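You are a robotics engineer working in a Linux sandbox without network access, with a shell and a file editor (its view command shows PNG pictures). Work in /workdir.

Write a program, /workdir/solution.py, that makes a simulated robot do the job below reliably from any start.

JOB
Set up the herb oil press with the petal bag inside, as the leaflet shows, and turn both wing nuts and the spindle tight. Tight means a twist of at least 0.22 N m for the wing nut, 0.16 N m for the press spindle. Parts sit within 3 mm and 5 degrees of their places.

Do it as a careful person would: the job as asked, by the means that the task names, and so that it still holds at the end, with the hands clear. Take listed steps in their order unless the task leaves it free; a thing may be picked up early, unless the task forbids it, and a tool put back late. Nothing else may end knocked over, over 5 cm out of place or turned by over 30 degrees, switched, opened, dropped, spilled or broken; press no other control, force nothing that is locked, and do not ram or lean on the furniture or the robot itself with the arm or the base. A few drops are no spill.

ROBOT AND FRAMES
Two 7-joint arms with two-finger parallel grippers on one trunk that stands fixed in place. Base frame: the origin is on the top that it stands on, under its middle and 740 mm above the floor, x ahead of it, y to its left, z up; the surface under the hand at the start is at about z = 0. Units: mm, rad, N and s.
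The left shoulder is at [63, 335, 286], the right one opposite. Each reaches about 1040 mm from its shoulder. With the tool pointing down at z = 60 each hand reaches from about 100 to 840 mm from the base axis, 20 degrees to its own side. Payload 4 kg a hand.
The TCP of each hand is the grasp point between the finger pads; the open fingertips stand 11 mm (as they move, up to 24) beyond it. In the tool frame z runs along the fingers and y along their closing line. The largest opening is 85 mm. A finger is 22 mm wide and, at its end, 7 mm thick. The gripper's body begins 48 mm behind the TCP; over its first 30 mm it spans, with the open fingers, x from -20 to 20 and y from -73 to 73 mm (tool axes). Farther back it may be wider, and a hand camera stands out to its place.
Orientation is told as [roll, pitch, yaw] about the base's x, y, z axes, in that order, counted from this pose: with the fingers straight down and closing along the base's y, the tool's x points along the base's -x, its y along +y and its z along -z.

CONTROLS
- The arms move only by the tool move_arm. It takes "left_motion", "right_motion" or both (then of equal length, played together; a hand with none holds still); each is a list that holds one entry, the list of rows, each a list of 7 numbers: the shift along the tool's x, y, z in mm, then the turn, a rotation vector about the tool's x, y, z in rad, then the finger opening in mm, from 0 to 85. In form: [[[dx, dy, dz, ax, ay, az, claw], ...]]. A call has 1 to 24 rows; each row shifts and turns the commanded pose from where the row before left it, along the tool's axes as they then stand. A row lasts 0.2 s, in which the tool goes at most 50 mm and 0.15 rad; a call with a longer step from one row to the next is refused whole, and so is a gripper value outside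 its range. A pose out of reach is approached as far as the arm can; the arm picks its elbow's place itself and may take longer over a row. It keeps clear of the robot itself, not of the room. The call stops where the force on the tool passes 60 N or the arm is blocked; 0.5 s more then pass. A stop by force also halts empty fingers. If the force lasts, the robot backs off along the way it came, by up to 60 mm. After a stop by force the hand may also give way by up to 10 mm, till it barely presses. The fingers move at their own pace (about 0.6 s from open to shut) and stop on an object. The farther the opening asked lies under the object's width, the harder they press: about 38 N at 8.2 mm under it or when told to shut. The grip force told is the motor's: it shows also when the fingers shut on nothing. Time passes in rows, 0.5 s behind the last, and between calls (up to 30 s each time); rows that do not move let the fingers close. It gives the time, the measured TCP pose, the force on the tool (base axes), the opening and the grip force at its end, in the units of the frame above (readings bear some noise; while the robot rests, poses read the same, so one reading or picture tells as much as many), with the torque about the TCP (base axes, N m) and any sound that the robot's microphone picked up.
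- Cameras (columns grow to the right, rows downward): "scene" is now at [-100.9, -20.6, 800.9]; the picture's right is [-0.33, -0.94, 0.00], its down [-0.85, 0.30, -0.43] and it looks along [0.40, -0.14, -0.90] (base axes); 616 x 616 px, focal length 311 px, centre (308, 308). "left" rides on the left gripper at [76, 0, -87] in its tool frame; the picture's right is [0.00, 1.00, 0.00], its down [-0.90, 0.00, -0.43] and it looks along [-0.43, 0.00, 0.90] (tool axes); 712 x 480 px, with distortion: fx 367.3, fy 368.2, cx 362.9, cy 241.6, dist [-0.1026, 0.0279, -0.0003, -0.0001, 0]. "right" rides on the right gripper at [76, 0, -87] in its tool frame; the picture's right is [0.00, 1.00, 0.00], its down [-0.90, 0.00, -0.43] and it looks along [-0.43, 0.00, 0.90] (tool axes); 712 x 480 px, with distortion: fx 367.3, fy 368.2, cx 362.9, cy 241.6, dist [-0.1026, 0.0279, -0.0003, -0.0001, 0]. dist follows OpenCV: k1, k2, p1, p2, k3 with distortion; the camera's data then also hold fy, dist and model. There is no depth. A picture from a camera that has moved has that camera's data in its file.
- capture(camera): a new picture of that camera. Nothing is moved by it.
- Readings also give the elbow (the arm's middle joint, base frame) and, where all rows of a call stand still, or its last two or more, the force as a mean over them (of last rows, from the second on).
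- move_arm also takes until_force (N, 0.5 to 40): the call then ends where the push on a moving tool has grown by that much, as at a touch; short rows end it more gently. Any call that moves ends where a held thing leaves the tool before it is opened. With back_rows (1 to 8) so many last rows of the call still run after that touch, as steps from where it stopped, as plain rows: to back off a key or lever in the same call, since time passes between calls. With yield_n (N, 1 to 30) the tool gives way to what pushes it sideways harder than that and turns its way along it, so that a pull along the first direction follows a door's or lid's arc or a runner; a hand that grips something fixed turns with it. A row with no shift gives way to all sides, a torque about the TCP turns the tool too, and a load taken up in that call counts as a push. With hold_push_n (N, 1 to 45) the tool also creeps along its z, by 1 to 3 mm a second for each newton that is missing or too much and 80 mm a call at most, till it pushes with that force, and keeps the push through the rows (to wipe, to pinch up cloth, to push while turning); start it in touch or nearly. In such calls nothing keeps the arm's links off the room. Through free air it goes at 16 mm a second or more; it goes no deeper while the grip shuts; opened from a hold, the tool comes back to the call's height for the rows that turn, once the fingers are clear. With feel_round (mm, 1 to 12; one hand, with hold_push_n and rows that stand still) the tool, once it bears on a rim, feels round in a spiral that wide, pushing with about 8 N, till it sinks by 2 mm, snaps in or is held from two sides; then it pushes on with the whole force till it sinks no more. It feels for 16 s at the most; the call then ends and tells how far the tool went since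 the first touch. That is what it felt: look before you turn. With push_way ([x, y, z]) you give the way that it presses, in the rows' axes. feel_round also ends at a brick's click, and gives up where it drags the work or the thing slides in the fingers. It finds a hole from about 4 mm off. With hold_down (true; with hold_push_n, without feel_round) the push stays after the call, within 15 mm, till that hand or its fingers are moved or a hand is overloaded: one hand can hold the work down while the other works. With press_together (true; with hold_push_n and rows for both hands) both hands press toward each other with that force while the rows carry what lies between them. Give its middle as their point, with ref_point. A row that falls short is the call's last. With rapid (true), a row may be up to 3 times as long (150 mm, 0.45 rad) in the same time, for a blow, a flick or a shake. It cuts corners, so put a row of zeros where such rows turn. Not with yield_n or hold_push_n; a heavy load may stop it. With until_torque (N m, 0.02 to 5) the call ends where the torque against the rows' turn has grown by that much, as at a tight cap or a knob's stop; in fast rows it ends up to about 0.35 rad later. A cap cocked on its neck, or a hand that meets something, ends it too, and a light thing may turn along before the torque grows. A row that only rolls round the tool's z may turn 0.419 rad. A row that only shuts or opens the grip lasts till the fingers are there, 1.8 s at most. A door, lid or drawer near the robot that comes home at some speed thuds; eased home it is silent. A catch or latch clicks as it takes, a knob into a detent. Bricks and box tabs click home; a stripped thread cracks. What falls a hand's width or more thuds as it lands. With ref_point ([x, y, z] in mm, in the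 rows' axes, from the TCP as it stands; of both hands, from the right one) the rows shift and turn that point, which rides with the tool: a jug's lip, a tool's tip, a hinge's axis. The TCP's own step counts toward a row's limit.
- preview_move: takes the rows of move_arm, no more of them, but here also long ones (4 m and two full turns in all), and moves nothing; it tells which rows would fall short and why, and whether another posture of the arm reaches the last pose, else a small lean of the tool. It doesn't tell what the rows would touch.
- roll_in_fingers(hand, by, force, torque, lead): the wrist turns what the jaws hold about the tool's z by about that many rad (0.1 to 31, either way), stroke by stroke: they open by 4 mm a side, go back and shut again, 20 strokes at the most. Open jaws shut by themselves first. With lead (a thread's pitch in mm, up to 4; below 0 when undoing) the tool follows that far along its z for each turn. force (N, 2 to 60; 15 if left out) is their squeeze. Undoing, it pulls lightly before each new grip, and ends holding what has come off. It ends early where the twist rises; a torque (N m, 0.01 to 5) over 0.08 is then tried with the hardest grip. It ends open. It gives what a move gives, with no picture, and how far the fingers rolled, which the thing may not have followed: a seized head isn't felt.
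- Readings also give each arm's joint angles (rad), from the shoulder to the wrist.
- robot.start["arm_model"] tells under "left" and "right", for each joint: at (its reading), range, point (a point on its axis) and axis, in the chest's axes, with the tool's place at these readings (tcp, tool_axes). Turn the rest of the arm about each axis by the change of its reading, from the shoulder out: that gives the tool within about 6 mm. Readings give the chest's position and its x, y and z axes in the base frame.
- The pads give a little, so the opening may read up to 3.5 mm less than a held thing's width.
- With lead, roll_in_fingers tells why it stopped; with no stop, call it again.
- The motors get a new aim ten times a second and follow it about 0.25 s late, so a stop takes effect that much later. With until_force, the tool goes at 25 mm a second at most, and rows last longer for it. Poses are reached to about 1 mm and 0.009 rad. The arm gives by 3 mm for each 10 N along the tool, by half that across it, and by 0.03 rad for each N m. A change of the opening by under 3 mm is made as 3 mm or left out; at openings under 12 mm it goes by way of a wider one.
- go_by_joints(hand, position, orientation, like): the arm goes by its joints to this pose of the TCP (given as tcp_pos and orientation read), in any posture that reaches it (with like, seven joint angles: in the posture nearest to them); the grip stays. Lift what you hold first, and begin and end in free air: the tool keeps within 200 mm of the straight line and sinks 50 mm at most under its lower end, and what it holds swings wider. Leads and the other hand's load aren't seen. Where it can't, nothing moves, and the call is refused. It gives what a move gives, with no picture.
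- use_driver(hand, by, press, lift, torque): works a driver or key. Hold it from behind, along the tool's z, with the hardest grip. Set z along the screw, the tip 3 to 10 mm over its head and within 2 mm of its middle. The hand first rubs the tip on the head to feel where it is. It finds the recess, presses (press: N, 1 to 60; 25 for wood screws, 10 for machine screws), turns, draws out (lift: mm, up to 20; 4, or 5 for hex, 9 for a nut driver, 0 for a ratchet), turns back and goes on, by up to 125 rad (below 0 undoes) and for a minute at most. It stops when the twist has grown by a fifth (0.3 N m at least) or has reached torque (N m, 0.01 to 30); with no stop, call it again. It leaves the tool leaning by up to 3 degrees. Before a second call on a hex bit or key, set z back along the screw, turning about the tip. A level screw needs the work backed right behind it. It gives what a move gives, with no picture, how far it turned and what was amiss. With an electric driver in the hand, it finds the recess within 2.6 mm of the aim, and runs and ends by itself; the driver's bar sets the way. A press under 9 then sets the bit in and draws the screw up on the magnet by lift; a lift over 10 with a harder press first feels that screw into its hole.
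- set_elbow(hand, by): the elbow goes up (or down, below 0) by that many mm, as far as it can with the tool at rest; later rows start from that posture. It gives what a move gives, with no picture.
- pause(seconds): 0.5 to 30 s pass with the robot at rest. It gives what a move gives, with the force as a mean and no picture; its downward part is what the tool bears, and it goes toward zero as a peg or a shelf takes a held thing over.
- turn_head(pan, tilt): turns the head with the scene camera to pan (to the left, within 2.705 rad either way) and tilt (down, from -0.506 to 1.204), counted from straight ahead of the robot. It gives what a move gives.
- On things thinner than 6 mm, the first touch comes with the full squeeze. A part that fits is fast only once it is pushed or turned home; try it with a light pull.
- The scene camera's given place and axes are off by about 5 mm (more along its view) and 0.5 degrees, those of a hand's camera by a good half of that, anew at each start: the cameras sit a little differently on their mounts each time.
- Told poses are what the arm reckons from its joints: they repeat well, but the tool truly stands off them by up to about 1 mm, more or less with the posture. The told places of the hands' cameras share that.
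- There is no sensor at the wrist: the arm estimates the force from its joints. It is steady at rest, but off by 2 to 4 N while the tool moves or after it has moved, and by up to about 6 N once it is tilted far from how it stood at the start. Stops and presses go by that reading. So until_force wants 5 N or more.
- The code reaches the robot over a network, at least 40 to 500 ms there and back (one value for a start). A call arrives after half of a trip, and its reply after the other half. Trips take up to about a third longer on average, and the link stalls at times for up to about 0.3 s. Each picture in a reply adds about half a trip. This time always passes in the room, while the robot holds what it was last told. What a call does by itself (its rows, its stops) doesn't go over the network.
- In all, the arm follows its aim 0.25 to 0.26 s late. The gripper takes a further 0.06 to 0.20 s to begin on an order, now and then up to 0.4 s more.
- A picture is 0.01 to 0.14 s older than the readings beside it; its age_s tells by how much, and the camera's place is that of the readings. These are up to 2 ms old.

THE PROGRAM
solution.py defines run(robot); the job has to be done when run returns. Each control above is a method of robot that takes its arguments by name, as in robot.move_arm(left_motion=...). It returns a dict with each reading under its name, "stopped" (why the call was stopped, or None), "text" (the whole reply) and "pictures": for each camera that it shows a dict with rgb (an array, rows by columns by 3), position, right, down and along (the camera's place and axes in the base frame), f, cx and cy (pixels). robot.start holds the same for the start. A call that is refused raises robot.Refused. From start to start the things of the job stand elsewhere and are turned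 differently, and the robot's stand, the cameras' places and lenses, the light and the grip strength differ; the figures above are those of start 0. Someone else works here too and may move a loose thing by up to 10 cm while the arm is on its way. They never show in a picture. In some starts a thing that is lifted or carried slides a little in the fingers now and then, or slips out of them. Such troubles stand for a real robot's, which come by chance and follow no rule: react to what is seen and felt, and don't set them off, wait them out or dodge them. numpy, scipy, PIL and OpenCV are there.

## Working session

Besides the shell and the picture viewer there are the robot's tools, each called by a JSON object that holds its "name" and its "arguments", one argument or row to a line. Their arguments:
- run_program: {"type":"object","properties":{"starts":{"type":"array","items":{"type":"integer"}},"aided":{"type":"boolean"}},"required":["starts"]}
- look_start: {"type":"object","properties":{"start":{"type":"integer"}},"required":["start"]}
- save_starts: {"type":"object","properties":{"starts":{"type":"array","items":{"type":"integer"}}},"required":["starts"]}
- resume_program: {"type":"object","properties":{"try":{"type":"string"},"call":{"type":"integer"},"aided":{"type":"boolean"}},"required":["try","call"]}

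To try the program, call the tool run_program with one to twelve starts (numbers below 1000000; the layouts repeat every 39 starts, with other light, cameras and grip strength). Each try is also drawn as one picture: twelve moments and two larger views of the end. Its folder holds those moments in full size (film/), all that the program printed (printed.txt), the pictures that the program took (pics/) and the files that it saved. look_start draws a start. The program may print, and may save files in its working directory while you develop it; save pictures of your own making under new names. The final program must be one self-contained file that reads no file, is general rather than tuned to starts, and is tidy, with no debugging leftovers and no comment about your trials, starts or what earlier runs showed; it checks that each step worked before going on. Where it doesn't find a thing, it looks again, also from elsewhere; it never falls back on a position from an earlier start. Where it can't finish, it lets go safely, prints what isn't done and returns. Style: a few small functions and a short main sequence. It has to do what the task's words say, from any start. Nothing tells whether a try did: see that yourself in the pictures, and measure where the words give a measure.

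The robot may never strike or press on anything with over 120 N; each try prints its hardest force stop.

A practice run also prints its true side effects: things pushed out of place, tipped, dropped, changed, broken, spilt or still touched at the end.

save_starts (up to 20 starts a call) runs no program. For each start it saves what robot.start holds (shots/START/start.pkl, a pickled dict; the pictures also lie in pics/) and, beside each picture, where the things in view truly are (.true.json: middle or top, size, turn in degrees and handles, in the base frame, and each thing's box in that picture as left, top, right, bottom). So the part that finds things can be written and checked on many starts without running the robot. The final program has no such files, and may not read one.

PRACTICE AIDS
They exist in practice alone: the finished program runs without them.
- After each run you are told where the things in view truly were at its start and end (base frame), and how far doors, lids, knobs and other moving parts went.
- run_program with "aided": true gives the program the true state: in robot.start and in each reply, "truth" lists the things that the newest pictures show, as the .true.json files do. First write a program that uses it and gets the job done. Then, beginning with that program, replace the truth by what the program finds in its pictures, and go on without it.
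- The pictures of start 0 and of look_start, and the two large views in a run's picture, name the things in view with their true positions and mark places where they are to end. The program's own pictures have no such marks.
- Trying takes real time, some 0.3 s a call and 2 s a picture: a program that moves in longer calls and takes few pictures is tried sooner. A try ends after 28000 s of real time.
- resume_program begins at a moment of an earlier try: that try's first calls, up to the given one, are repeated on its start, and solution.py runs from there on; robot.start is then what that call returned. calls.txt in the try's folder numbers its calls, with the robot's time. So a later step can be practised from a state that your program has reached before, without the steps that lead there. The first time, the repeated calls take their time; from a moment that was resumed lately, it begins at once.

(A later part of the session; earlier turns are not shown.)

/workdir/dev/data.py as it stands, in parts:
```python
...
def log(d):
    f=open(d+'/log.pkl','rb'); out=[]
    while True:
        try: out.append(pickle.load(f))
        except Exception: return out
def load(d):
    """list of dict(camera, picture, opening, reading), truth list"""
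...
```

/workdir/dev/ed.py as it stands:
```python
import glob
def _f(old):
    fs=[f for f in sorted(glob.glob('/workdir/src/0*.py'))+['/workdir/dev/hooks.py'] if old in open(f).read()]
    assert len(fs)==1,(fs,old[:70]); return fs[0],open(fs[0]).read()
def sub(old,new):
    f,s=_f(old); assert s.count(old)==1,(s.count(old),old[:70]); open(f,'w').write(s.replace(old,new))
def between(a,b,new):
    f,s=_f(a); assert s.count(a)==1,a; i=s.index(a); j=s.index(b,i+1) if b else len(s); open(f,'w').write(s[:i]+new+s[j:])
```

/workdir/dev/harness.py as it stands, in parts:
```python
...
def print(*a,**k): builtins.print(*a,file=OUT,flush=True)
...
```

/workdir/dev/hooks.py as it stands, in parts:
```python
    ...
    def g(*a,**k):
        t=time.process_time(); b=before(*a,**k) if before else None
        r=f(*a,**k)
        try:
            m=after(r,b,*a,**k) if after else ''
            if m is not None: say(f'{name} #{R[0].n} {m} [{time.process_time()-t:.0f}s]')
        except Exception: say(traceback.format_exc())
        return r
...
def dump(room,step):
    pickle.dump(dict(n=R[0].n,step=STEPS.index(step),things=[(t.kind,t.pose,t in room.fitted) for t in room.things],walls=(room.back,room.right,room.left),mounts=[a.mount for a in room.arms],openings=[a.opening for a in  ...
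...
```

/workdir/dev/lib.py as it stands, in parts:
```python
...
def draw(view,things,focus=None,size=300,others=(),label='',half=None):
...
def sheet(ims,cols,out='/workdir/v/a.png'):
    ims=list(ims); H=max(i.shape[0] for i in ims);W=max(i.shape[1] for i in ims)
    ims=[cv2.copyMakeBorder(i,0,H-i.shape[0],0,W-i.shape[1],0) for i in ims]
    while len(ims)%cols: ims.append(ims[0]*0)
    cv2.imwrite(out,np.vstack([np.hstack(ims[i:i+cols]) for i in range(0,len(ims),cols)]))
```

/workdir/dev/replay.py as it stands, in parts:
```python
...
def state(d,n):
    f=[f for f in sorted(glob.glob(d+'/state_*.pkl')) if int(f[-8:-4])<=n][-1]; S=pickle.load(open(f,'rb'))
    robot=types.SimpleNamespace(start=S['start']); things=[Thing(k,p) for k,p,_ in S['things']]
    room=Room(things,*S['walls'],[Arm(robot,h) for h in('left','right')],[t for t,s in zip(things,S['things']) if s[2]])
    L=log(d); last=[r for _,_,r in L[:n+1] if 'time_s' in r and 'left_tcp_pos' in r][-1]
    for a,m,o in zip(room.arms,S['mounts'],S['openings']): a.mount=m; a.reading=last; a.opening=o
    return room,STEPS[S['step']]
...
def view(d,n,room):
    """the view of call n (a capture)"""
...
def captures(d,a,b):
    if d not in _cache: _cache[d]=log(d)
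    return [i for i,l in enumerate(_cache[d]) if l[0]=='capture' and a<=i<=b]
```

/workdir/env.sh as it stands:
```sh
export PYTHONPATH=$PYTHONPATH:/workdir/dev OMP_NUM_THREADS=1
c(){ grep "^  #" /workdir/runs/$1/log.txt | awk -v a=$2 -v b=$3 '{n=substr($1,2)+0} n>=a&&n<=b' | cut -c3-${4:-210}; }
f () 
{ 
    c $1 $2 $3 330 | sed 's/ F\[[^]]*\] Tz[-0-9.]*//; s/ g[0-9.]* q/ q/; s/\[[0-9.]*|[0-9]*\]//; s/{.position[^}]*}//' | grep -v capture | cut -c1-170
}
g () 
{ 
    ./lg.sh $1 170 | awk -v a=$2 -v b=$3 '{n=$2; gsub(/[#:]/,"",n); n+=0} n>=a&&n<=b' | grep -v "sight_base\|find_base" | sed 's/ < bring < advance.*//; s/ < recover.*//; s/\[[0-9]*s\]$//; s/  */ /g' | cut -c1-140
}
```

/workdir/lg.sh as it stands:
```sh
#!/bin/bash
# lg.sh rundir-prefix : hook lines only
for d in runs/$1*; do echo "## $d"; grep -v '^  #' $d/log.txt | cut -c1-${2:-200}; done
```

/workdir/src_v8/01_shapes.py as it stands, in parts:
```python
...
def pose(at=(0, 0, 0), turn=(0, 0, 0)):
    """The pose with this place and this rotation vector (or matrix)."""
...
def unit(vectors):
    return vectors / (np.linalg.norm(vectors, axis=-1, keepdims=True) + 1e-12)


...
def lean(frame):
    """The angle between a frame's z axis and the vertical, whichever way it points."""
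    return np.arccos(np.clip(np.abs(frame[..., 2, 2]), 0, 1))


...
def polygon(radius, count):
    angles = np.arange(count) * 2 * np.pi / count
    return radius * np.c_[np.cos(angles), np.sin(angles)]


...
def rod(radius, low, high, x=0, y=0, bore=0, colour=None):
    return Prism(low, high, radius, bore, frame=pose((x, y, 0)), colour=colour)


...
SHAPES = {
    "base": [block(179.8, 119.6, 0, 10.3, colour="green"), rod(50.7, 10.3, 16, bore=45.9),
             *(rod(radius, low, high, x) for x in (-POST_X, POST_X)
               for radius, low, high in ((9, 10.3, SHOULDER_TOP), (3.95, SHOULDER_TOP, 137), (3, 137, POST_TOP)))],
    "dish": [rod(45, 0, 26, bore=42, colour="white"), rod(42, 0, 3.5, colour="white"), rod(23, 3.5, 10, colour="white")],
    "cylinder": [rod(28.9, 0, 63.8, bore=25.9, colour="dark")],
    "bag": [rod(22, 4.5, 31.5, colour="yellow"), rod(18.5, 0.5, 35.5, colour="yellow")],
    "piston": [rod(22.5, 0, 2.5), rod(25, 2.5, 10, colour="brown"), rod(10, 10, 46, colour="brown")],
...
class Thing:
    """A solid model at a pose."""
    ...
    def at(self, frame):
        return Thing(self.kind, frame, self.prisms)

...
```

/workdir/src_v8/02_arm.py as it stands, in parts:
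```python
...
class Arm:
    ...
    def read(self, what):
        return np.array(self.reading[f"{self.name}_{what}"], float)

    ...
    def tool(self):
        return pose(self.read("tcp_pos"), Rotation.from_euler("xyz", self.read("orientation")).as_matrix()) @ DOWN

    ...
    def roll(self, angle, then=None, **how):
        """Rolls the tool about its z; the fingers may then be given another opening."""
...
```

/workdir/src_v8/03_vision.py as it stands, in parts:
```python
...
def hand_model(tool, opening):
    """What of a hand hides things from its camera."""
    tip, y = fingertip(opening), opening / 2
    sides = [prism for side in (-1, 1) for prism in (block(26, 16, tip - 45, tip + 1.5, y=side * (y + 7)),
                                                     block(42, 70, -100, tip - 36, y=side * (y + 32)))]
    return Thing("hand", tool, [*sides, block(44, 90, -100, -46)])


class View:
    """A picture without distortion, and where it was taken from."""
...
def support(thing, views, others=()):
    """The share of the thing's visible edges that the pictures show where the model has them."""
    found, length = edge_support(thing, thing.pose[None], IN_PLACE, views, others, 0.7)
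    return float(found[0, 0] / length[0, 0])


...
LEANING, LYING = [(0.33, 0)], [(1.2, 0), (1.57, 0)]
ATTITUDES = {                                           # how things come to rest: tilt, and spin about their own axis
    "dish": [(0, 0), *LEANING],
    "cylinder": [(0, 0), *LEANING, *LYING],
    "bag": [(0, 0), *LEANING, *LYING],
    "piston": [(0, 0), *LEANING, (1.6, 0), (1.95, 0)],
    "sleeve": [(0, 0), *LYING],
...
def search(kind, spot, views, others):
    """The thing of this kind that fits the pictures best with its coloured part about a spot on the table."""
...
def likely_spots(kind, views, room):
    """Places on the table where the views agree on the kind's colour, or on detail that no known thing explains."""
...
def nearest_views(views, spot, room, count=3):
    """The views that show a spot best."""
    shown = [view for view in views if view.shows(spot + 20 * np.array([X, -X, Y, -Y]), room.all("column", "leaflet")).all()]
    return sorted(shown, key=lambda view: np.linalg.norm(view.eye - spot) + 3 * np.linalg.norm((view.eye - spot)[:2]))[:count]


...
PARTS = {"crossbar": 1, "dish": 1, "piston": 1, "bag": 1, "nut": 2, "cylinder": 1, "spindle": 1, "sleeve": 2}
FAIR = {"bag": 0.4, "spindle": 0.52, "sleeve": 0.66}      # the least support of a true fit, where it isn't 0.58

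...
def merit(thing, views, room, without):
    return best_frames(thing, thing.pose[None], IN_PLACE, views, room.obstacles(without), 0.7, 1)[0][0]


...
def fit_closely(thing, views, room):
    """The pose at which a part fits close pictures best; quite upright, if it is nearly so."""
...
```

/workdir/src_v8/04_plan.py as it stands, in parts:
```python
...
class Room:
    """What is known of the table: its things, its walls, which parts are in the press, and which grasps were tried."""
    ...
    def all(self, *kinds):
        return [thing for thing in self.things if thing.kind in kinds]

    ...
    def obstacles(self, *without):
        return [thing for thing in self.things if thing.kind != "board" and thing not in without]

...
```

View /workdir/runs/032_start41/film.png

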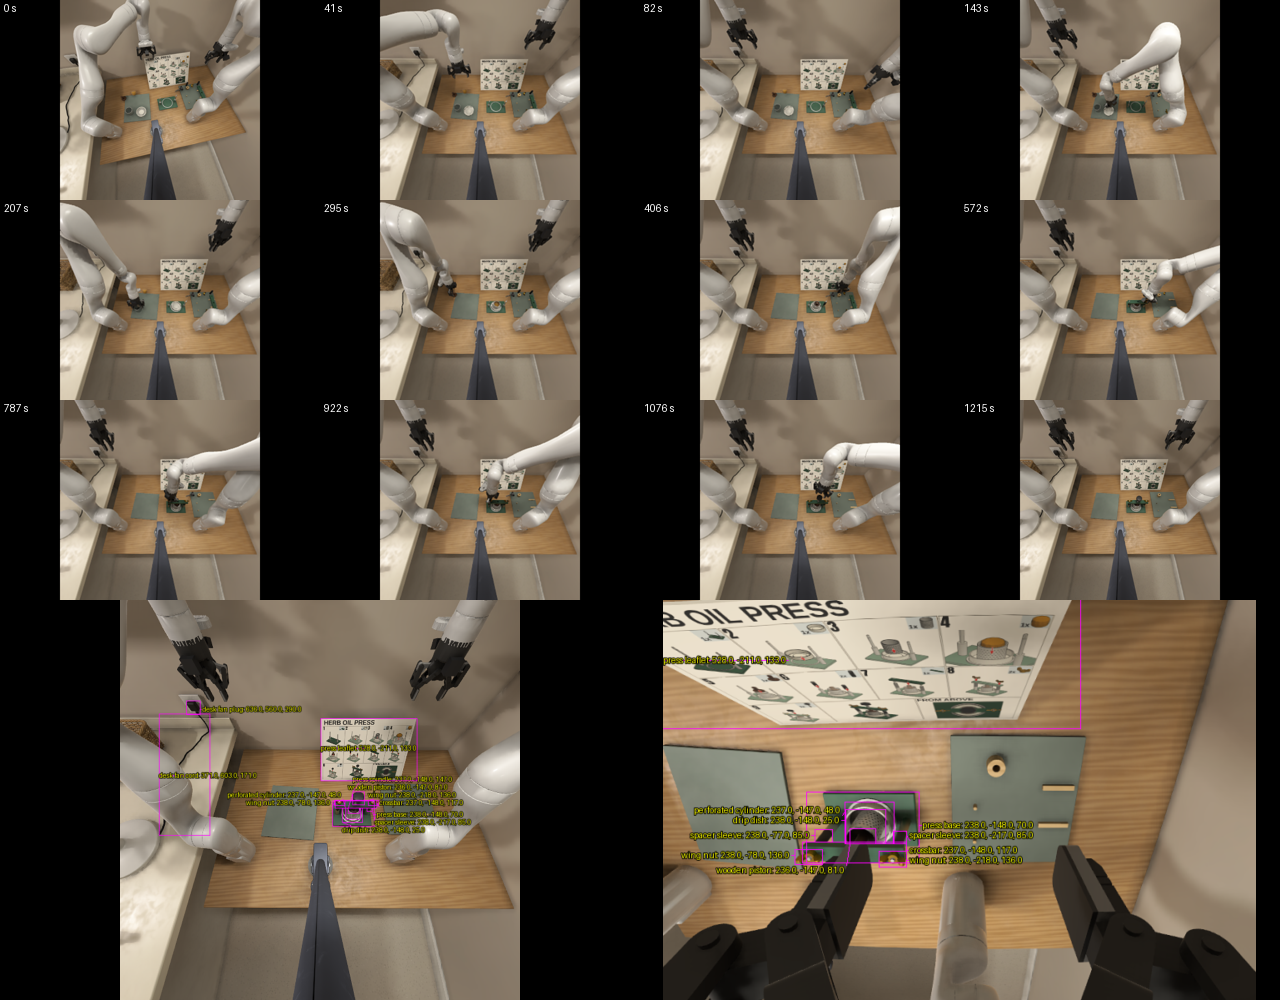

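```bash
cd /workdir && . ./env.sh && for r in 44 41; do echo "# $r"; grep -h "twist_rises" runs/032_start$r/log.txt | cut -c1-50; done; c 032_start44 336 375 330 | grep -o "^#[0-9]*\|Tz[-0-9.]*\| g[0-9.]* \|q\[[^]]*\]\|stopped" | sed 's/q\[.*,/j/; s/\]//' | tr '\n' ' ' | sed 's/#/\n#/g' | tr '\n' '|' ; echo; g 032_start40 100 250; g 032_start86 540 730 | grep -v "check_grasp" 
```

```text
# 44
twist_rises #355 False calls 16 T 0.06 [0s]
twist_rises #385 True calls 15 T 0.44 [0s]
twist_rises #495 True calls 4 T 0.46 [0s]
# 41
twist_rises #304 False calls 16 T 0.13 [0s]
twist_rises #320 True calls 5 T 0.47 [0s]
twist_rises #405 False calls 16 T 0.14 [0s]
twist_rises #428 True calls 6 T 0.57 [0s]
|#336 Tz0.1  g0.0  j1.7 |#337 Tz0.0  g0.8  j-1.6 |#338 Tz-0.07  g0.1  j1.7 |#339 Tz0.15  g0.1  j1.0 stopped |#340 Tz0.13  g0.1  j0.9 |#341 Tz0.24  g0.6  j0.9 |#342 Tz0.28  g0.6  j0.9 |#343 Tz0.21  g0.9  j0.8 |#344 Tz0.19  g0.4  j0.8 |#345 Tz0.27  g0.7  j0.8 |#346 Tz0.29  g1.0  j0.7 |#347 Tz0.28  g1.1  j0.7 |#348 Tz0.21  g0.3  j0.7 |#349 Tz0.13  g0.9  j0.6 |#350 Tz0.13  g0.8  j0.6 |#351 Tz0.13  g0.8  j0.6 |#352 Tz0.15  g0.6  j0.5 |#353 Tz0.16  g0.8  j0.5 |#354 Tz0.1  g0.8  j0.4 |#355 Tz0.06  g0.5  j0.4 |#356 Tz0.15  g0.1  j-1.6 |#357 Tz0.15  g0.1  j1.7 |#358 Tz0.18  g0.0  j-1.6 |#359 Tz0.08  g0.0  j1.7 |#360 Tz0.13  g0.4  j-1.6 |#361 Tz0.22  g0.1  j1.7 |#362 Tz0.32  g0.2  j-1.6 |#363 Tz0.03  g0.0  j1.7 |#364 Tz0.14  g0.5  j-1.6 |#365 Tz-0.08  g0.0  j1.7 |#366 Tz0.12  g0.5  j-1.6 |#367 Tz0.19  g0.0  j1.7 |#368 Tz0.09  g0.7  j-1.6 |#369 Tz0.07  g0.0  j1.7 |#370 Tz0.25  g0.0  j-0.3 stopped |#371 Tz0.26  g0.2  j-0.3 |#372 Tz0.28  g0.1  j-0.4 |#373 Tz0.27  g1.2  j-0.4 |#374 Tz0.3  g1.6  j-0.4 |#375 Tz0.3  g1.2  j-0.5 
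inspect #106 bag [424. 286. 21.] err[-1.8 -0.5 -2.3] t0/78 moved 6.3 sup 0.54 
next_move #106 bag fit 2 left w45/61 tilt 0>0 to [238. 1. 68.] 
TROUBLE #112: the fingers did not get the bag @ pick
look_again #152 cro[ 342 -395 21] pis[341 188 32] bag[424 285 21] nut[ 289 -321 20] nut[ 186 -280 22] spi[ 384 -286 21] sle[ 258 -284 36] sl
next_move #152 bag fit 4 left w45/61 tilt 0>0 to [238. 1. 68.] 
inspect #159 bag [426. 286. 22.] err[-0.3 -0.2 0.3] t76/78 moved 2.0 sup 0.66 
next_move #159 bag stand 25 left w45/61 tilt 16>60 to [360. 80. -0.] 
pick #170 op 45.6 [426. 287. 68.] err[-0.3 0.6 0.6] t76/78 
TROUBLE #170: the left arm has no clear way @ way < travel < go < set_down
TROUBLE #171: the left arm has no clear way @ way < travel < go < set_down < put_aside < let_go
check_grasp #175 [360. 80. 52.] err[-0.5 -0.6 1. ] t90/92 sup 0.74 
lower #179 calls 4 off [0.9 0.2 1.3] F[ 1.5 -0.3 -0.6] [361. 80. 23.] err[-0. -0.8 0.3] t90/92 
put_aside #181 
look_again #220 cro[ 342 -395 21] pis[341 188 32] nut[ 289 -321 20] nut[ 186 -280 22] spi[ 384 -286 21] sle[ 258 -284 36] sle[ 308 -121 9] b
next_move #220 bag stand 21 left w45/61 tilt 46>37 to [450. 380. -0.] 
inspect #226 bag [361. 84. 21.] err[-1.2 -0.1 -2.5] t9/100 moved 4.7 sup 0.54 
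next_move #226 bag fit 3 left w45/61 tilt 9>0 to [238. 2. 68.] 
TROUBLE #234: the fingers did not get the bag @ pick
pick #547 op 44.0 [ 424. -297. 68.] err[ 1.4 0. -1. ] t92/94 
TROUBLE #644: the spindle does not go in @ lower < set_down
lower #724 calls 74 off [ 0.5 -4.1 -4.3] F[ 0.8 2.6 -1.1] [ 359. -392. 45.] err[-4.4 10.9 -3.7] t1/25 
put_aside #726 
```

```bash
cd /workdir && . ./env.sh && python3 - <<'EOF'
import re,glob
for d in sorted(glob.glob('runs/032*')):
    L=open(d+'/log.txt').read().split('\n')
    for i,l in enumerate(L):
        if l.startswith('twist_rises') and 'True' in l:
            n=int(l.split()[4]); seq=[x for x in L[i-n-1:i]]
            print(d[-3:],' '.join(re.search(r'Tz(\S+)',x)[1].lstrip('0')+'/'+re.search(r' g(\S+)',x)[1].split('.')[0] for x in seq))
EOF
g 032_start86 525 660 | cut -c1-100 | head -24; g 032_start40 240 300 | head -12
```

```text
104 .01/1 .22/3 .29/7 .36/7 .35/7 .29/11 .46/12
104 -0.17/0 -0.16/0 -0.09/0 .77/32
111 -0.05/0 -0.09/0 -0.06/0 .06/2 .18/5 .29/7 .56/9
111 -0.08/0 -0.05/0 -0.03/0 -0.02/1 .12/3 .24/5 .47/8
t39 .01/0 -0.02/0 -0.05/0 -0.01/0 .05/1 .15/3 .36/6 .5/8
t39 .08/0 .07/0 .11/0 .17/1 .27/4 .44/6
t40 .16/19 -0.23/0 -0.22/1 -0.23/0 -0.12/5 .09/7 .42/8 .66/12
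t40 .02/3 .17/4 .34/5 .24/5 .2/9 .06/9 .29/9 .34/10 .51/10
t41 .2/0 .19/0 .09/0 .08/1 .14/4 .47/6
t41 .22/0 .21/0 .17/0 .07/0 .22/3 .34/5 .57/8
t42 .14/0 .19/1 .34/3 .55/6
t42 .02/0 .0/0 .07/0 .02/0 .12/0 .23/3 .33/6 .51/9
t44 .25/0 .26/0 .28/0 .27/1 .3/1 .3/1 .32/2 .34/1 .3/2 .28/3 .21/2 .2/3 .27/3 .35/4 .36/5 .44/6
t44 .24/0 .26/0 .22/0 .27/1 .46/4
t45 .27/10 -0.01/0 .12/2 .25/4 .41/6 .53/12
t45 .16/0 .05/0 .08/0 .03/0 .19/6 .43/6
t86 .07/0 .18/2 .12/4 .29/5 .23/5 .27/5 .38/7 .37/7 .38/7 .44/9
t86 .24/2 .22/3 .4/6 .71/7
t98 -0.06/0 .08/4 .12/6 .23/7 .52/7
t98 -0.15/0 -0.08/2 .12/4 .31/6 .42/8 .48/8
confirm #525 [239. -79. 136.] err[ 1.1 -0.5 -0.1] t0/0 local [ 0. -0.1 0. ] 
carry_out #525 ==== nut done t=1050.6 real=1323 
next_move #525 spindle stand 28 right w45/53 tilt 47>52 to [ 359. -387. 9.] 
inspect #531 holder [ 358.4 -388.3 23.2] t0 moved 1.2 sup 0.89 
inspect #538 spindle [ 425. -296. 22.] err[ 2.2 -1. -1.7] t92/94 moved 1.1 sup 0.73 
next_move #538 spindle stand 26 right w45/53 tilt 49>45 to [ 358. -388. 9.] 
pick #547 op 44.0 [ 424. -297. 68.] err[ 1.4 0. -1. ] t92/94 
check_grasp #550 [ 359. -390. 108.] err[-0.2 1.2 -1.5] t0/3 sup 0.79 
check_grasp #558 [ 358. -389. 87.] err[ 0.3 -0.2 -0.2] t0/3 sup 0.87 SLID [ 0.5 -0. 1.5] [-0. -0. 0.
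check_grasp #564 [ 358. -389. 86.] err[ 0.3 0.4 -0.8] t0/3 sup 0.88 
check_grasp #570 [ 359. -389. 86.] err[ 0.4 0.4 -0.7] t0/4 sup 0.86 
check_grasp #577 [ 359. -387. 87.] err[ 0.3 1.1 -0.4] t0/5 sup 0.85 
check_grasp #583 [ 358. -387. 86.] err[-0.4 0.9 0.1] t0/5 sup 0.86 
check_grasp #591 [ 357. -388. 86.] err[-0.3 1.7 -0.6] t0/5 sup 0.86 
check_grasp #598 [ 357. -390. 87.] err[-0.1 1.8 -0.5] t0/5 sup 0.85 
check_grasp #605 [ 358. -389. 86.] err[-0.6 1.8 -0.9] t0/6 sup 0.85 
check_grasp #612 [ 358. -386. 86.] err[-0.5 2.1 -0.9] t0/7 sup 0.86 
check_grasp #620 [ 361. -387. 86.] err[-0.9 2.5 -1. ] t0/8 sup 0.85 
check_grasp #626 [ 361. -389. 87.] err[-0.4 2.7 -0.3] t0/8 sup 0.87 
check_grasp #632 [ 359. -391. 86.] err[-1.1 2.5 -0.5] t0/8 sup 0.85 
check_grasp #638 [ 357. -390. 86.] err[-0.4 2.8 -0.8] t0/8 sup 0.86 
check_grasp #644 [ 356. -387. 86.] err[-1.3 3. -0.8] t0/9 sup 0.84 
TROUBLE #644: the spindle does not go in @ lower < set_down
check_grasp #650 [ 358. -389. 107.] err[-0.7 3.3 -1.5] t0/9 sup 0.88 SLID [ 1.8 -0. -0.5] [ 0. 0. -0
look_again #272 cro[ 342 -395 21] pis[341 188 32] nut[ 289 -321 20] nut[ 186 -280 22] spi[ 384 -286 21] sle[ 258 -284 36] sle[ 308 -121 9] b
next_move #272 bag fit 3 right w45/61 tilt 9>0 to [238. 1. 68.] 
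inspect #276 bag [359. 82. 21.] err[-2.1 -0.9 -1.8] t85/100 moved 2.4 sup 0.48 
next_move #276 bag stand 22 left w45/61 tilt 47>38 to [450. 380. -0.] 
pick #287 op 44.8 [360. 82. 68.] err[ 0.5 -0.9 1.2] t83/100 
check_grasp #293 [450. 381. 48.] err[ 0.3 -0.5 1.8] t0/176 sup 0.42 
lower #297 calls 4 off [-0.9 0.5 2.3] F[-2. 1.4 -1.3] [449. 381. 20.] err[-0. -0.4 1.8] t0/179 
next_move #299 bag fit 7 left w45/61 tilt 0>0 to [238. 1. 68.] 
```

```bash
cd /workdir && . ./env.sh && python3 - <<'EOF'
from data import log
import glob,re
snd={}
for d in sorted(glob.glob('runs/032*')):
    L=log(d)
    for n,(name,k,r) in enumerate(L):
        if name=='roll_in_fingers' and d[-2:] in('44','41','39','86'): print(d[-3:],n,r['stopped'],{a:b for a,b in r.items() if not a.startswith(('left','right','chest','head','time','text','truth','pictures','stopped'))})
        for l in r.get('text','').split('\n'):
            if re.search('sound|thud|crack|click|heard',l): snd.setdefault(l[:90],[]).append(d[-3:]+f'#{n}')
for k,v in snd.items(): print(k,v[:8])
EOF
f 032_start86 550 564 | cut -c1-150;  c 032_start86 550 564 330 | grep -o "#[0-9]* \|F\[[^]]*\]" | tr '\n' ' '
```

```text
t39 439 None {'fingers rolled': 12.497, 'strokes': 5}
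t39 440 the twist at the wrist rose to the torque asked for {'fingers rolled': 10.996, 'strokes': 6}
t41 530 None {'fingers rolled': 12.497, 'strokes': 5}
t41 531 the twist at the wrist rose to the torque asked for {'fingers rolled': 11.03, 'strokes': 6}
t44 553 None {'fingers rolled': 12.497, 'strokes': 5}
t44 554 the twist at the wrist rose to the torque asked for {'fingers rolled': 10.996, 'strokes': 6}
t86 783 None {'fingers rolled': 12.497, 'strokes': 5}
t86 784 the twist at the wrist rose to the torque asked for {'fingers rolled': 10.996, 'strokes': 6}
#551 t1128.4 r 1  p[364.6,-400.9,158.1] o[0.002,0.778,-1.138] op35.0/44.0 q[-0.9,0.7,-0.5,1.7,-0.2,1.4,2.5]   
#552 t1130.6 r 7 {'until_force': 6} p[364.8,-401.8,132.0] o[-0.005,0.791,-1.134] op35.0/44.0 q[-0.9,0.8,-0.5,1.7,-0.1,1.3,2.5]   
#553 t1131.5 r 1  p[364.9,-401.5,132.8] o[0.009,0.786,-1.14] op35.0/44.0 q[-0.9,0.8,-0.5,1.7,-0.2,1.3,2.5]   
#554 t1132.5 r 1  p[363.6,-402.6,131.5] o[0.007,0.787,-1.139] op35.0/44.0 q[-0.9,0.8,-0.5,1.7,-0.2,1.3,2.5]   
#555 t1133.5 r 1  p[364.8,-403.5,132.4] o[0.007,0.786,-1.14] op35.0/44.0 q[-0.9,0.8,-0.5,1.7,-0.2,1.3,2.5]   
#556 t1135.3 r 14 {'until_force': 6} p[364.7,-401.1,128.1] o[-0.009,0.782,-1.143] op35.0/44.0 q[-0.9,0.8,-0.5,1.7,-0.1,1.3,2.5] stopped in row 5 (righ
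#557 t1136.3 r 1  p[364.2,-401.2,136.6] o[-0.009,0.782,-1.143] op35.0/44.0 q[-0.9,0.8,-0.5,1.7,-0.1,1.3,2.5]   
#559 t1137.8 r 1  p[364.2,-401.1,136.1] o[0.007,0.785,-1.131] op35.0/44.0 q[-0.9,0.8,-0.5,1.7,-0.1,1.3,2.5]   
#560 t1139.0 r 2 {'until_force': 6} p[364.1,-399.9,131.5] o[-0.003,0.784,-1.14] op35.0/44.0 q[-0.9,0.8,-0.5,1.7,-0.1,1.3,2.5]   
#561 t1140.0 r 1  p[364.1,-400.0,131.2] o[-0.003,0.784,-1.14] op35.0/44.0 q[-0.9,0.8,-0.5,1.7,-0.1,1.3,2.5]   
#562 t1141.6 r 13 {'until_force': 6} p[364.0,-400.7,128.0] o[-0.005,0.784,-1.14] op35.0/44.0 q[-0.9,0.8,-0.5,1.7,-0.1,1.3,2.5] stopped in row 4 (right
#563 t1142.5 r 1  p[363.7,-400.7,136.0] o[0.005,0.78,-1.132] op35.0/44.0 q[-0.9,0.8,-0.5,1.7,-0.1,1.3,2.5]   
#550  #551  F[1.5,2.1,-3.4] #552  F[2.1,1.5,-2.6] #553  F[1.6,1.3,-2.9] #554  F[2.3,1.5,-3.1] #555  F[1.8,1.9,-3.3] #556  F[1.2,1.9,-1.4] #557  F[2.8,1.5,-3.4] #558  #559  F[2.7,1.8,-3.2] #560  F[1.9,1.7,-3.0] #561  F[1.9,1.7,-2.9] #562  F[1.6,1.8,-1.3] #563  F[2.0,2.0,-3.0] #564  
```

```bash
cd /workdir && . ./env.sh && cat > /tmp/t28.py <<'EOF'
from replay import *
ims=[]
for d,n in (('032_start40',106),('032_start40',226),('032_start40',276),('032_start45',116)):
    d='/workdir/runs/'+d; room,step=state(d,n); V=[view(d,c,room) for c in captures(d,n-6,n)[-2:]]
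    t=[t for t in V[-1].truth if t['name']=='petal bag'][0]; print(t['centre'],t['tilt'],t['yaw'])
    bag=room.all('bag')[0]; bag.pose=pose(t['centre']-bag.middle)@bag.pose
    ims+=[draw(v,[],bag,240,label=f'{d[-2:]}#{n}') for v in V]
sheet(ims,4)
EOF
python3 /tmp/t28.py
```

```text
[426.0, 286.0, 23.0] 78 -108.0
[362.0, 84.0, 23.0] 100 -5.0
[361.0, 83.0, 23.0] 100 -4.0
[315.0, 144.0, 27.0] 0 -96.0
```

View /workdir/v/a.png

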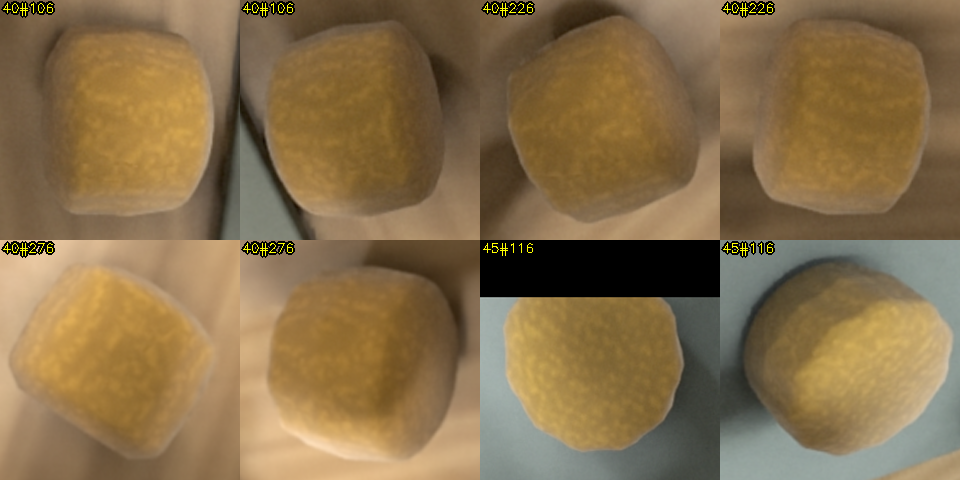

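```bash
cd /workdir && sed -n 66,140p src/01_shapes.py; sed -n 187,232p src/01_shapes.py
```

```text
inverse = np.linalg.inv


# ---------------------------------------------------------------- solid models

class Prism:
    """A convex outline, or a circle with a bore, drawn out along z."""

    def __init__(self, low, high, radius=0, bore=0, outline=None, frame=None, colour=None):
        self.low, self.high, self.radius, self.bore, self.colour = low, high, radius, bore, colour
        self.frame = pose() if frame is None else frame
        self.round = outline is None
        self.outline = polygon(radius, 28) if self.round else np.array(outline, float)
        sides = unit(np.roll(self.outline, -1, axis=0) - self.outline)
        self.normals = np.c_[sides[:, 1], -sides[:, 0]]
        self.offsets = (self.normals * self.outline).sum(1)
        self.corners = moved(self.frame, [(*xy, z) for z in (low, high) for xy in self.outline])

    def distance(self, points):
        local = (points - self.frame[:3, 3]) @ self.frame[:3, :3]
        if self.round:
            reach = np.hypot(local[..., 0], local[..., 1])
            side = np.maximum(reach - self.radius, self.bore - reach) if self.bore else reach - self.radius
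        else:
            side = (local[..., :2] @ self.normals.T - self.offsets).max(-1)
        end = np.maximum(self.low - local[..., 2], local[..., 2] - self.high)
        return np.where((side > 0) & (end > 0), np.hypot(side, end), np.maximum(side, end))

    def hides(self, points, eyes, skin=0.25):
        """Whether the lines from points to eyes pass through the solid."""
        start = (points - self.frame[:3, 3]) @ self.frame[:3, :3]
        way = (eyes - points) @ self.frame[:3, :3] + 1e-6
        low, high = ((z - start[..., 2]) / way[..., 2] for z in (self.low + skin, self.high - skin))
        enter, leave = np.maximum(np.minimum(low, high), 0), np.minimum(np.maximum(low, high), 1)
        if not self.round:
            rates = way[..., :2] @ self.normals.T
            crossings = (self.offsets - skin - start[..., :2] @ self.normals.T) / rates
            return (np.maximum(enter, np.where(rates < 0, crossings, 0).max(-1))
                    < np.minimum(leave, np.where(rates > 0, crossings, 1).min(-1)))
        speed = way[..., 0] ** 2 + way[..., 1] ** 2
        nearest = -(start[..., 0] * way[..., 0] + start[..., 1] * way[..., 1]) / speed
        miss = start[..., 0] ** 2 + start[..., 1] ** 2 - nearest ** 2 * speed
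        wall, bore = (np.sqrt(np.maximum(radius ** 2 - miss, 0) / speed)
                      for radius in (self.radius - skin, self.bore and self.bore + skin))
        enter, leave = np.maximum(enter - nearest, -wall), np.minimum(leave - nearest, wall)
        return (enter < leave) & ((enter < -bore) | (leave > bore))

    @cached_property
    def creases(self):
        """The sharp edges, cut into short pieces."""
        counts = {radius: int(np.clip(2 * radius, 10, 64)) for radius in (self.radius, self.bore) if radius}
        loops = [polygon(radius / np.cos(np.pi / count), count) for radius, count in counts.items()]
        lines = [((*a, z), (*b, z)) for loop in loops or [self.outline] for z in (self.low, self.high)
                 for a, b in zip(loop, np.roll(loop, -1, axis=0))]
        if not self.round:
            lines += [((*xy, self.low), (*xy, self.high)) for xy in self.outline]
        return np.vstack([pieces(*ends) for ends in lines]) if not self.round else np.array(lines)

    def edges(self, eyes):
        """For each eye, the two ends of each piece of the sharp edges and of the round side's outline."""
        lines = np.broadcast_to(self.creases, (len(eyes), *self.creases.shape))
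        if self.round:
            local = (eyes - self.frame[:3, 3]) @ self.frame[:3, :3]
            spread = np.arccos(np.minimum(self.radius / np.hypot(local[:, 0], local[:, 1]), 1))
            angles = np.arctan2(local[:, 1], local[:, 0]) + np.array([spread, -spread])
            feet = self.radius * np.stack([np.cos(angles), np.sin(angles), 0 * angles], -1)
            lines = np.concatenate([lines, *(feet[:, :, None, None] + pieces(self.low * Z, self.high * Z))], 1)
        return lines @ self.frame[:3, :3].T + self.frame[:3, 3]


def pieces(a, b):
    points = np.linspace(a, b, int(np.clip(np.linalg.norm(np.subtract(a, b)) / 3.5, 1, 24)) + 1)
    return np.stack([points[:-1], points[1:]], 1)


class Thing:
    """A solid model at a pose."""

    def __init__(self, kind, frame, prisms=None):
        self.kind, self.pose, self.prisms = kind, frame, prisms or SHAPES[kind]
        self.corners = np.vstack([prism.corners for prism in self.prisms])
        self.centre = (self.corners.min(0) + self.corners.max(0)) / 2
        self.radius = np.linalg.norm(self.corners - self.centre, axis=1).max()

    def at(self, frame):
        return Thing(self.kind, frame, self.prisms)

    def skin(self):
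        """Points along the sharp edges."""
        return np.vstack([moved(prism.frame, prism.creases[::3, 0]) for prism in self.prisms])

    @property
    def middle(self):
        return moved(self.pose, [self.centre])[0]

    def hides(self, points, eye):
        """Whether the thing stands between points and an eye."""
        rays, aim = unit(points - eye), self.middle - eye
        hidden = (rays @ aim) ** 2 > aim @ aim - self.radius ** 2
        if hidden.any():
            local, eye = moved(inverse(self.pose), points[hidden]), moved(inverse(self.pose), [eye])
            hidden[hidden] = np.any([prism.hides(local, eye) for prism in self.prisms], 0)
        return hidden

    def distance(self, points, within=40.0):
        """How far points are from the solid (negative inside); exact only up to `within`."""
        local = (points - self.pose[:3, 3]) @ self.pose[:3, :3]
        result = np.full(local.shape[:-1], within)
        for prism in self.prisms:
            near = ((local > prism.corners.min(0) - within) & (local < prism.corners.max(0) + within)).all(-1)
            if near.any():
                result[near] = np.minimum(result[near], prism.distance(local[near]))
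        return result


def distance(things, points, within=40.0):
    result = np.full(np.shape(points)[:-1], within)
    for thing in things:
        result = np.minimum(result, thing.distance(points, within))
    return result
```

```bash
cd /workdir && . ./env.sh && cat > /tmp/e2.py <<'EOF'
from ed import *
sub('''def pieces(a, b):''','''class Cushion(Prism):
    """A disc whose edges are so rounded that only its outline shows; `power` runs from 2, an egg, up to a sharp disc."""

    def __init__(self, radius, height, power, colour):
        super().__init__(0.12 * height, 0.88 * height, 0.8 * radius, colour=colour)
        self.half, self.power, self.centre = np.array([radius, height / 2]), power, height / 2 * Z
        self.corners = self.farthest(np.array([(*way, rise) for rise in (-99, -3, -1, -0.3, 0, 0.3, 1, 3, 99) for way in polygon(1, 20)]))
        self.creases = self.corners[:, None]

    def farthest(self, ways):
        """The points of the surface that lie farthest in these directions."""
        pulls = self.half * np.stack([np.linalg.norm(ways[..., :2], axis=-1), np.abs(ways[..., 2])], -1)
        shares = pulls / np.linalg.norm(pulls, self.power / (self.power - 1), -1, keepdims=True)
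        reach = self.half * shares ** (1 / (self.power - 1))
        return self.centre + np.concatenate([unit(ways[..., :2]) * reach[..., :1], np.sign(ways[..., 2:]) * reach[..., 1:]], -1)

    def distance(self, points):
        spans = np.stack([np.linalg.norm(points[..., :2], axis=-1), points[..., 2] - self.half[1]], -1)
        return np.linalg.norm(spans, axis=-1) * (1 - 1 / (np.linalg.norm(spans / self.half, self.power, -1) + 1e-9)) + 0.5

    def edges(self, eyes):
        sights = eyes - self.centre
        side = unit(np.cross(sights, Z + 1e-3 * X))
        ways = polygon(1, 36) @ np.stack([side, np.cross(unit(sights), side)], 1)
        loop = self.farthest(ways + (self.half.mean() * sights / (sights ** 2).sum(1, keepdims=True))[:, None])
        loop = np.stack([loop, (loop + np.roll(loop, -1, 1)) / 2], 2).reshape(len(eyes), -1, 3)
        return np.stack([loop, np.roll(loop, -1, 1)], 2)


def pieces(a, b):''')
EOF
python3 /tmp/e2.py; grep -n "^def unit" -A2 src/01_shapes.py; cat > /tmp/t29.py <<'EOF'
from replay import *
import re
D=[]
for d in sorted(glob.glob('/workdir/runs/03[02]*')+glob.glob('/workdir/runs/02[24]*')):
    for l in open(d+'/log.txt'):
        m=re.match(r'inspect #(\d+) bag',l)
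        if m:
            n=int(m[1])
            try:
                room,step=state(d,n); V=[view(d,c,room) for c in captures(d,n-8,n)[-2:]]
                t=[t for t in V[-1].truth if t['name']=='petal bag'][0]; bag=room.all('bag')[0]
            except Exception as e: continue
            if np.linalg.norm(bag.middle-t['centre'])>12: bag.pose=pose(t['centre']-bag.middle)@bag.pose
            D.append((d[-2:]+f'#{n}',[(x.kind,x.pose) for x in room.things],[(v.told,v.mount,v.hand.pose,v.focal,v.centre,np.uint8(np.clip(v.rgb,0,255))) for v in V],t))
pickle.dump(D,open('/tmp/bags.pkl','wb')); print(len(D),[(x[0],x[3]['tilt']) for x in D if 20<x[3]['tilt']<160])
EOF
python3 /tmp/t29.py
cat > /tmp/t30.py <<'EOF'
from lib import *
import pickle
def data():
    for name,things,vs,t in pickle.load(open('/tmp/bags.pkl','rb')):
        V=[View(dict(position=T[:3,3],right=T[:3,0],down=T[:3,1],along=T[:3,2],f=f[0],fy=f[1],cx=c[0]+.5,cy=c[1]+.5,rgb=rgb),m,hand_model(h,85)) for T,m,h,f,c,rgb in vs]
        yield name,things,V,t
if __name__=='__main__':
  models=[eval(a) for a in sys.argv[1:]]; old=SHAPES['bag']; res={m:[] for m in models}
  for name,things,V,t in data():
    for m in models:
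        SHAPES['bag']=[Cushion(*m,'yellow')] if m else old
        room=Room([Thing(k,p) for k,p in things],640,-600,600); bag=room.all('bag')[0]
        f=bag.at(fit_closely(bag,V,room)); a=np.degrees(lean(f.pose)); b=min(t['tilt'],180-t['tilt'])
        res[m].append((name,a-b,*(f.middle-t['centre']),support(f,V,room.obstacles(bag))))
  for m in models:
    A=np.array([r[1:] for r in res[m]]); print(m,'tilt',np.median(abs(A[:,0])).round(1),'xy',np.hypot(A[:,1],A[:,2]).mean().round(2),'z',A[:,3].mean().round(1),A[:,3].std().round(1),'sup',A[:,4].min().round(2),A[:,4].mean().round(2),[f'{r[0]}:{r[1]:.0f}' for r in res[m] if abs(r[1])>9])
EOF
(python3 /tmp/t30.py "()" "(23,36,3.5)" "(23,36,4.5)" & python3 /tmp/t30.py "(23.5,37,3.5)" "(23,37,2.8)" "(22.5,36,5.5)"; wait)
```

```text
45:def unit(vectors):
46-    return vectors / (np.linalg.norm(vectors, axis=-1, keepdims=True) + 1e-12)
47-
31 [('23#91', 78), ('27#90', 100), ('65#87', 78), ('04#109', 78), ('40#106', 78), ('40#159', 78), ('40#226', 100), ('40#276', 100), ('41#117', 23)]
(23.5, 37, 3.5) tilt 0.0 xy 1.03 z 0.4 0.6 sup 0.59 0.76 []
(23, 37, 2.8) tilt 0.0 xy 1.22 z 2.7 1.5 sup 0.49 0.67 ['23#91:-13', '65#87:-16', '65#158:54', '04#109:-14', '40#106:-14', '40#159:-19', '40#226:-69', '42#111:53']
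(22.5, 36, 5.5) tilt 0.0 xy 1.05 z -0.1 0.5 sup 0.6 0.76 []
() tilt 0.0 xy 1.23 z -0.2 1.0 sup 0.48 0.64 ['27#113:14', '65#109:16', '04#134:14', '40#106:-78']
(23, 36, 3.5) tilt 0.0 xy 1.08 z 1.5 0.9 sup 0.53 0.72 ['23#91:-11', '40#159:-10', '40#226:-9']
(23, 36, 4.5) tilt 0.0 xy 1.01 z 0.1 0.5 sup 0.6 0.77 []
```

```bash
cd /workdir && . ./env.sh && cat > /tmp/e3.py <<'EOF'
from ed import *
sub('''[rod(22, 4.5, 31.5, colour="yellow"), rod(18.5, 0.5, 35.5, colour="yellow")]''','''[Cushion(23, 36.4, 4.2, "yellow")]''')
sub('''FAIR = {"bag": 0.4,''','''FAIR = {"bag": 0.52,''')
EOF
python3 /tmp/e3.py; cat > /tmp/t31.py <<'EOF'
import sys; sys.path.insert(0,'/tmp')
from t30 import *
import lib
o=[]
for name,things,V,t in data():
    room=Room([Thing(k,p) for k,p in things],640,-600,600); bag=room.all('bag')[0]; others=room.obstacles(bag); ms=[]
    for att in ([(0,0)],LYING):
        ATTITUDES['bag']=att; f=search('bag',bag.middle,V,others); ms.append((merit(f,V,room,bag),np.degrees(lean(f.pose))))
    o.append(f"{min(t['tilt'],180-t['tilt'])}:{ms[0][0]:.0f}@{ms[0][1]:.0f}/{ms[1][0]:.0f}@{ms[1][1]:.0f}")
print(' '.join(o))
EOF
cat > /tmp/t32.py <<'EOF'
from replay import *
o=[]
for d in sorted(glob.glob('/workdir/runs/03[02]*')):
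    n=int(sorted(glob.glob(d+'/state_*'))[0][-8:-4]); room,_=state(d,n); V=[view(d,c,room) for c in captures(d,0,n)]; V=[v for v in V if v.hand and v.tool[2,3]>280]
    t=[t for v in V for t in v.truth if t['name']=='petal bag'][0]
    room.things=[x for x in room.things if x.kind not in ('bag','nut','cylinder','spindle','sleeve')]; S=[]
    for rating,spot in likely_spots('bag',V,room)[:4]:
        near=nearest_views(V,spot,room)
        if near: f=search('bag',spot,near,room.obstacles()); S.append(f"{'*' if np.linalg.norm(f.middle-t['centre'])<8 else ''}{support(f,near,room.obstacles()):.2f}/{rating:.1f}")
    o.append(f"{d[-2:]} t{t['tilt']} "+' '.join(S))
print('\n'.join(o))
EOF
(python3 /tmp/t31.py & python3 /tmp/t32.py; wait)
```

```text
0:128@4/91@66 78:75@12/144@73 0:118@3/91@66 80:92@17/130@84 0:11@12/39@54 0:148@1/103@66 0:131@1/87@70 0:154@0/118@65 0:122@3/92@65 0:132@1/105@69 0:157@2/121@65 78:56@18/113@79 0:134@3/94@57 0:78@1/49@68 0:131@1/100@61 0:147@2/109@66 78:53@12/104@79 0:140@2/80@61 0:108@2/85@66 0:141@2/98@66 0:144@2/109@65 78:69@12/114@74 78:73@14/140@76 80:69@17/114@76 80:34@7/83@77 23:118@24/61@74 0:130@2/105@63 0:154@4/115@60 0:139@0/85@73 0:150@1/110@71 0:152@2/114@67
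46 t0 *0.55/0.8 0.42/0.6 0.42/0.6 0.29/0.5
47 t0 *0.76/0.8 0.36/0.7 0.26/0.6 0.30/0.3
50 t0 *0.72/0.8 0.35/0.7 0.42/0.7 0.41/0.3
56 t0 *0.70/0.8 0.39/0.7 0.25/0.6 0.39/0.3
59 t0 *0.71/0.8 0.39/0.7 0.44/0.6 0.29/0.3
65 t78 *0.63/0.8 0.34/0.7 0.28/0.6 0.53/0.3
69 t0 *0.75/0.8 0.33/0.7 0.25/0.6 0.37/0.3
72 t0 *0.74/0.9 0.30/0.7 0.41/0.6 0.27/0.4
04 t78 *0.60/0.8 0.27/0.7 0.34/0.7 0.26/0.3
11 t0 *0.75/0.9 0.30/0.7 0.40/0.6 0.49/0.5
39 t0 *0.73/0.9 0.34/0.7 0.26/0.6 0.57/0.3
40 t78 *0.60/0.8 0.35/0.7 0.24/0.6 0.39/0.3
41 t23 *0.63/0.8 0.34/0.6 0.25/0.6 0.29/0.3
42 t0 *0.71/0.8 0.39/0.7 0.24/0.5 0.44/0.4
44 t0 *0.76/0.8 0.31/0.7 0.35/0.6 0.51/0.3
45 t0 *0.73/0.8 0.32/0.7 0.38/0.7 0.27/0.3
86 t0 *0.78/0.8 0.40/0.7 0.25/0.6 0.55/0.3
98 t0 *0.77/0.8 0.39/0.7 0.42/0.7 0.41/0.3
```

```bash
cd /workdir && . ./env.sh && sed -i 's/FAIR = {"bag": 0.52,/FAIR = {"bag": 0.5,/' src/03_vision.py && (python3 dev/rerun.py runs/032_start86 runs/032_start39 runs/032_start41 runs/032_start42 runs/032_start44 > /tmp/rr1.txt 2>&1 & python3 dev/rerun.py runs/032_start104 runs/032_start111 runs/032_start45 runs/032_start98 runs/032_start40 > /tmp/rr2.txt 2>&1 &) ; python3 -c "
from data import log
L=log('runs/032_start86'); print([t for t in L[558][2]['truth'] if 'spindle' in t['name']])"; for r in 39 40 41 42 44 45 98 104 111; do echo -n "$r: "; grep -h "^lower" runs/032_start$r/log.txt | awk '{printf "%s ",$4}'; echo; done; sleep 500; cat /tmp/rr1.txt /tmp/rr2.txt | grep runs
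```

```text
[{'name': 'press spindle', 'centre': [358.0, -389.0, 87.0], 'size': [46.0, 46.0, 84.0], 'yaw': 122.0, 'tilt': 3, 'foot_top_z': [43.0, 131.0]}]
39: 4 4 4 4 4 4 7 4 5 4 4 4 
40: 4 4 4 4 4 4 6 4 4 5 4 4 6 5 6 
41: 4 4 5 4 4 5 5 5 4 4 41 6 
42: 6 4 4 5 4 5 7 6 4 4 5 6 6 
44: 4 4 4 4 6 4 6 4 5 6 4 4 6 4 
45: 6 4 6 4 11 5 4 4 4 4 4 6 4 6 
98: 6 6 4 5 5 6 5 4 4 4 6 4 4 4 4 
104: 5 4 4 5 4 4 42 5 5 4 4 4 4 4 4 40 4 6 
111: 4 4 6 6 5 5 5 4 4 4 4 4 12 4 4 
runs/032_start86 45 end 793 794
runs/032_start39 12 end 449 450
runs/032_start41 18 end 540 541
runs/032_start42 13 end 536 537
runs/032_start44 14 end 563 564
runs/032_start104 31 end 702 703
runs/032_start111 16 end 552 553
runs/032_start45 15 end 577 578
runs/032_start98 15 end 649 650
```

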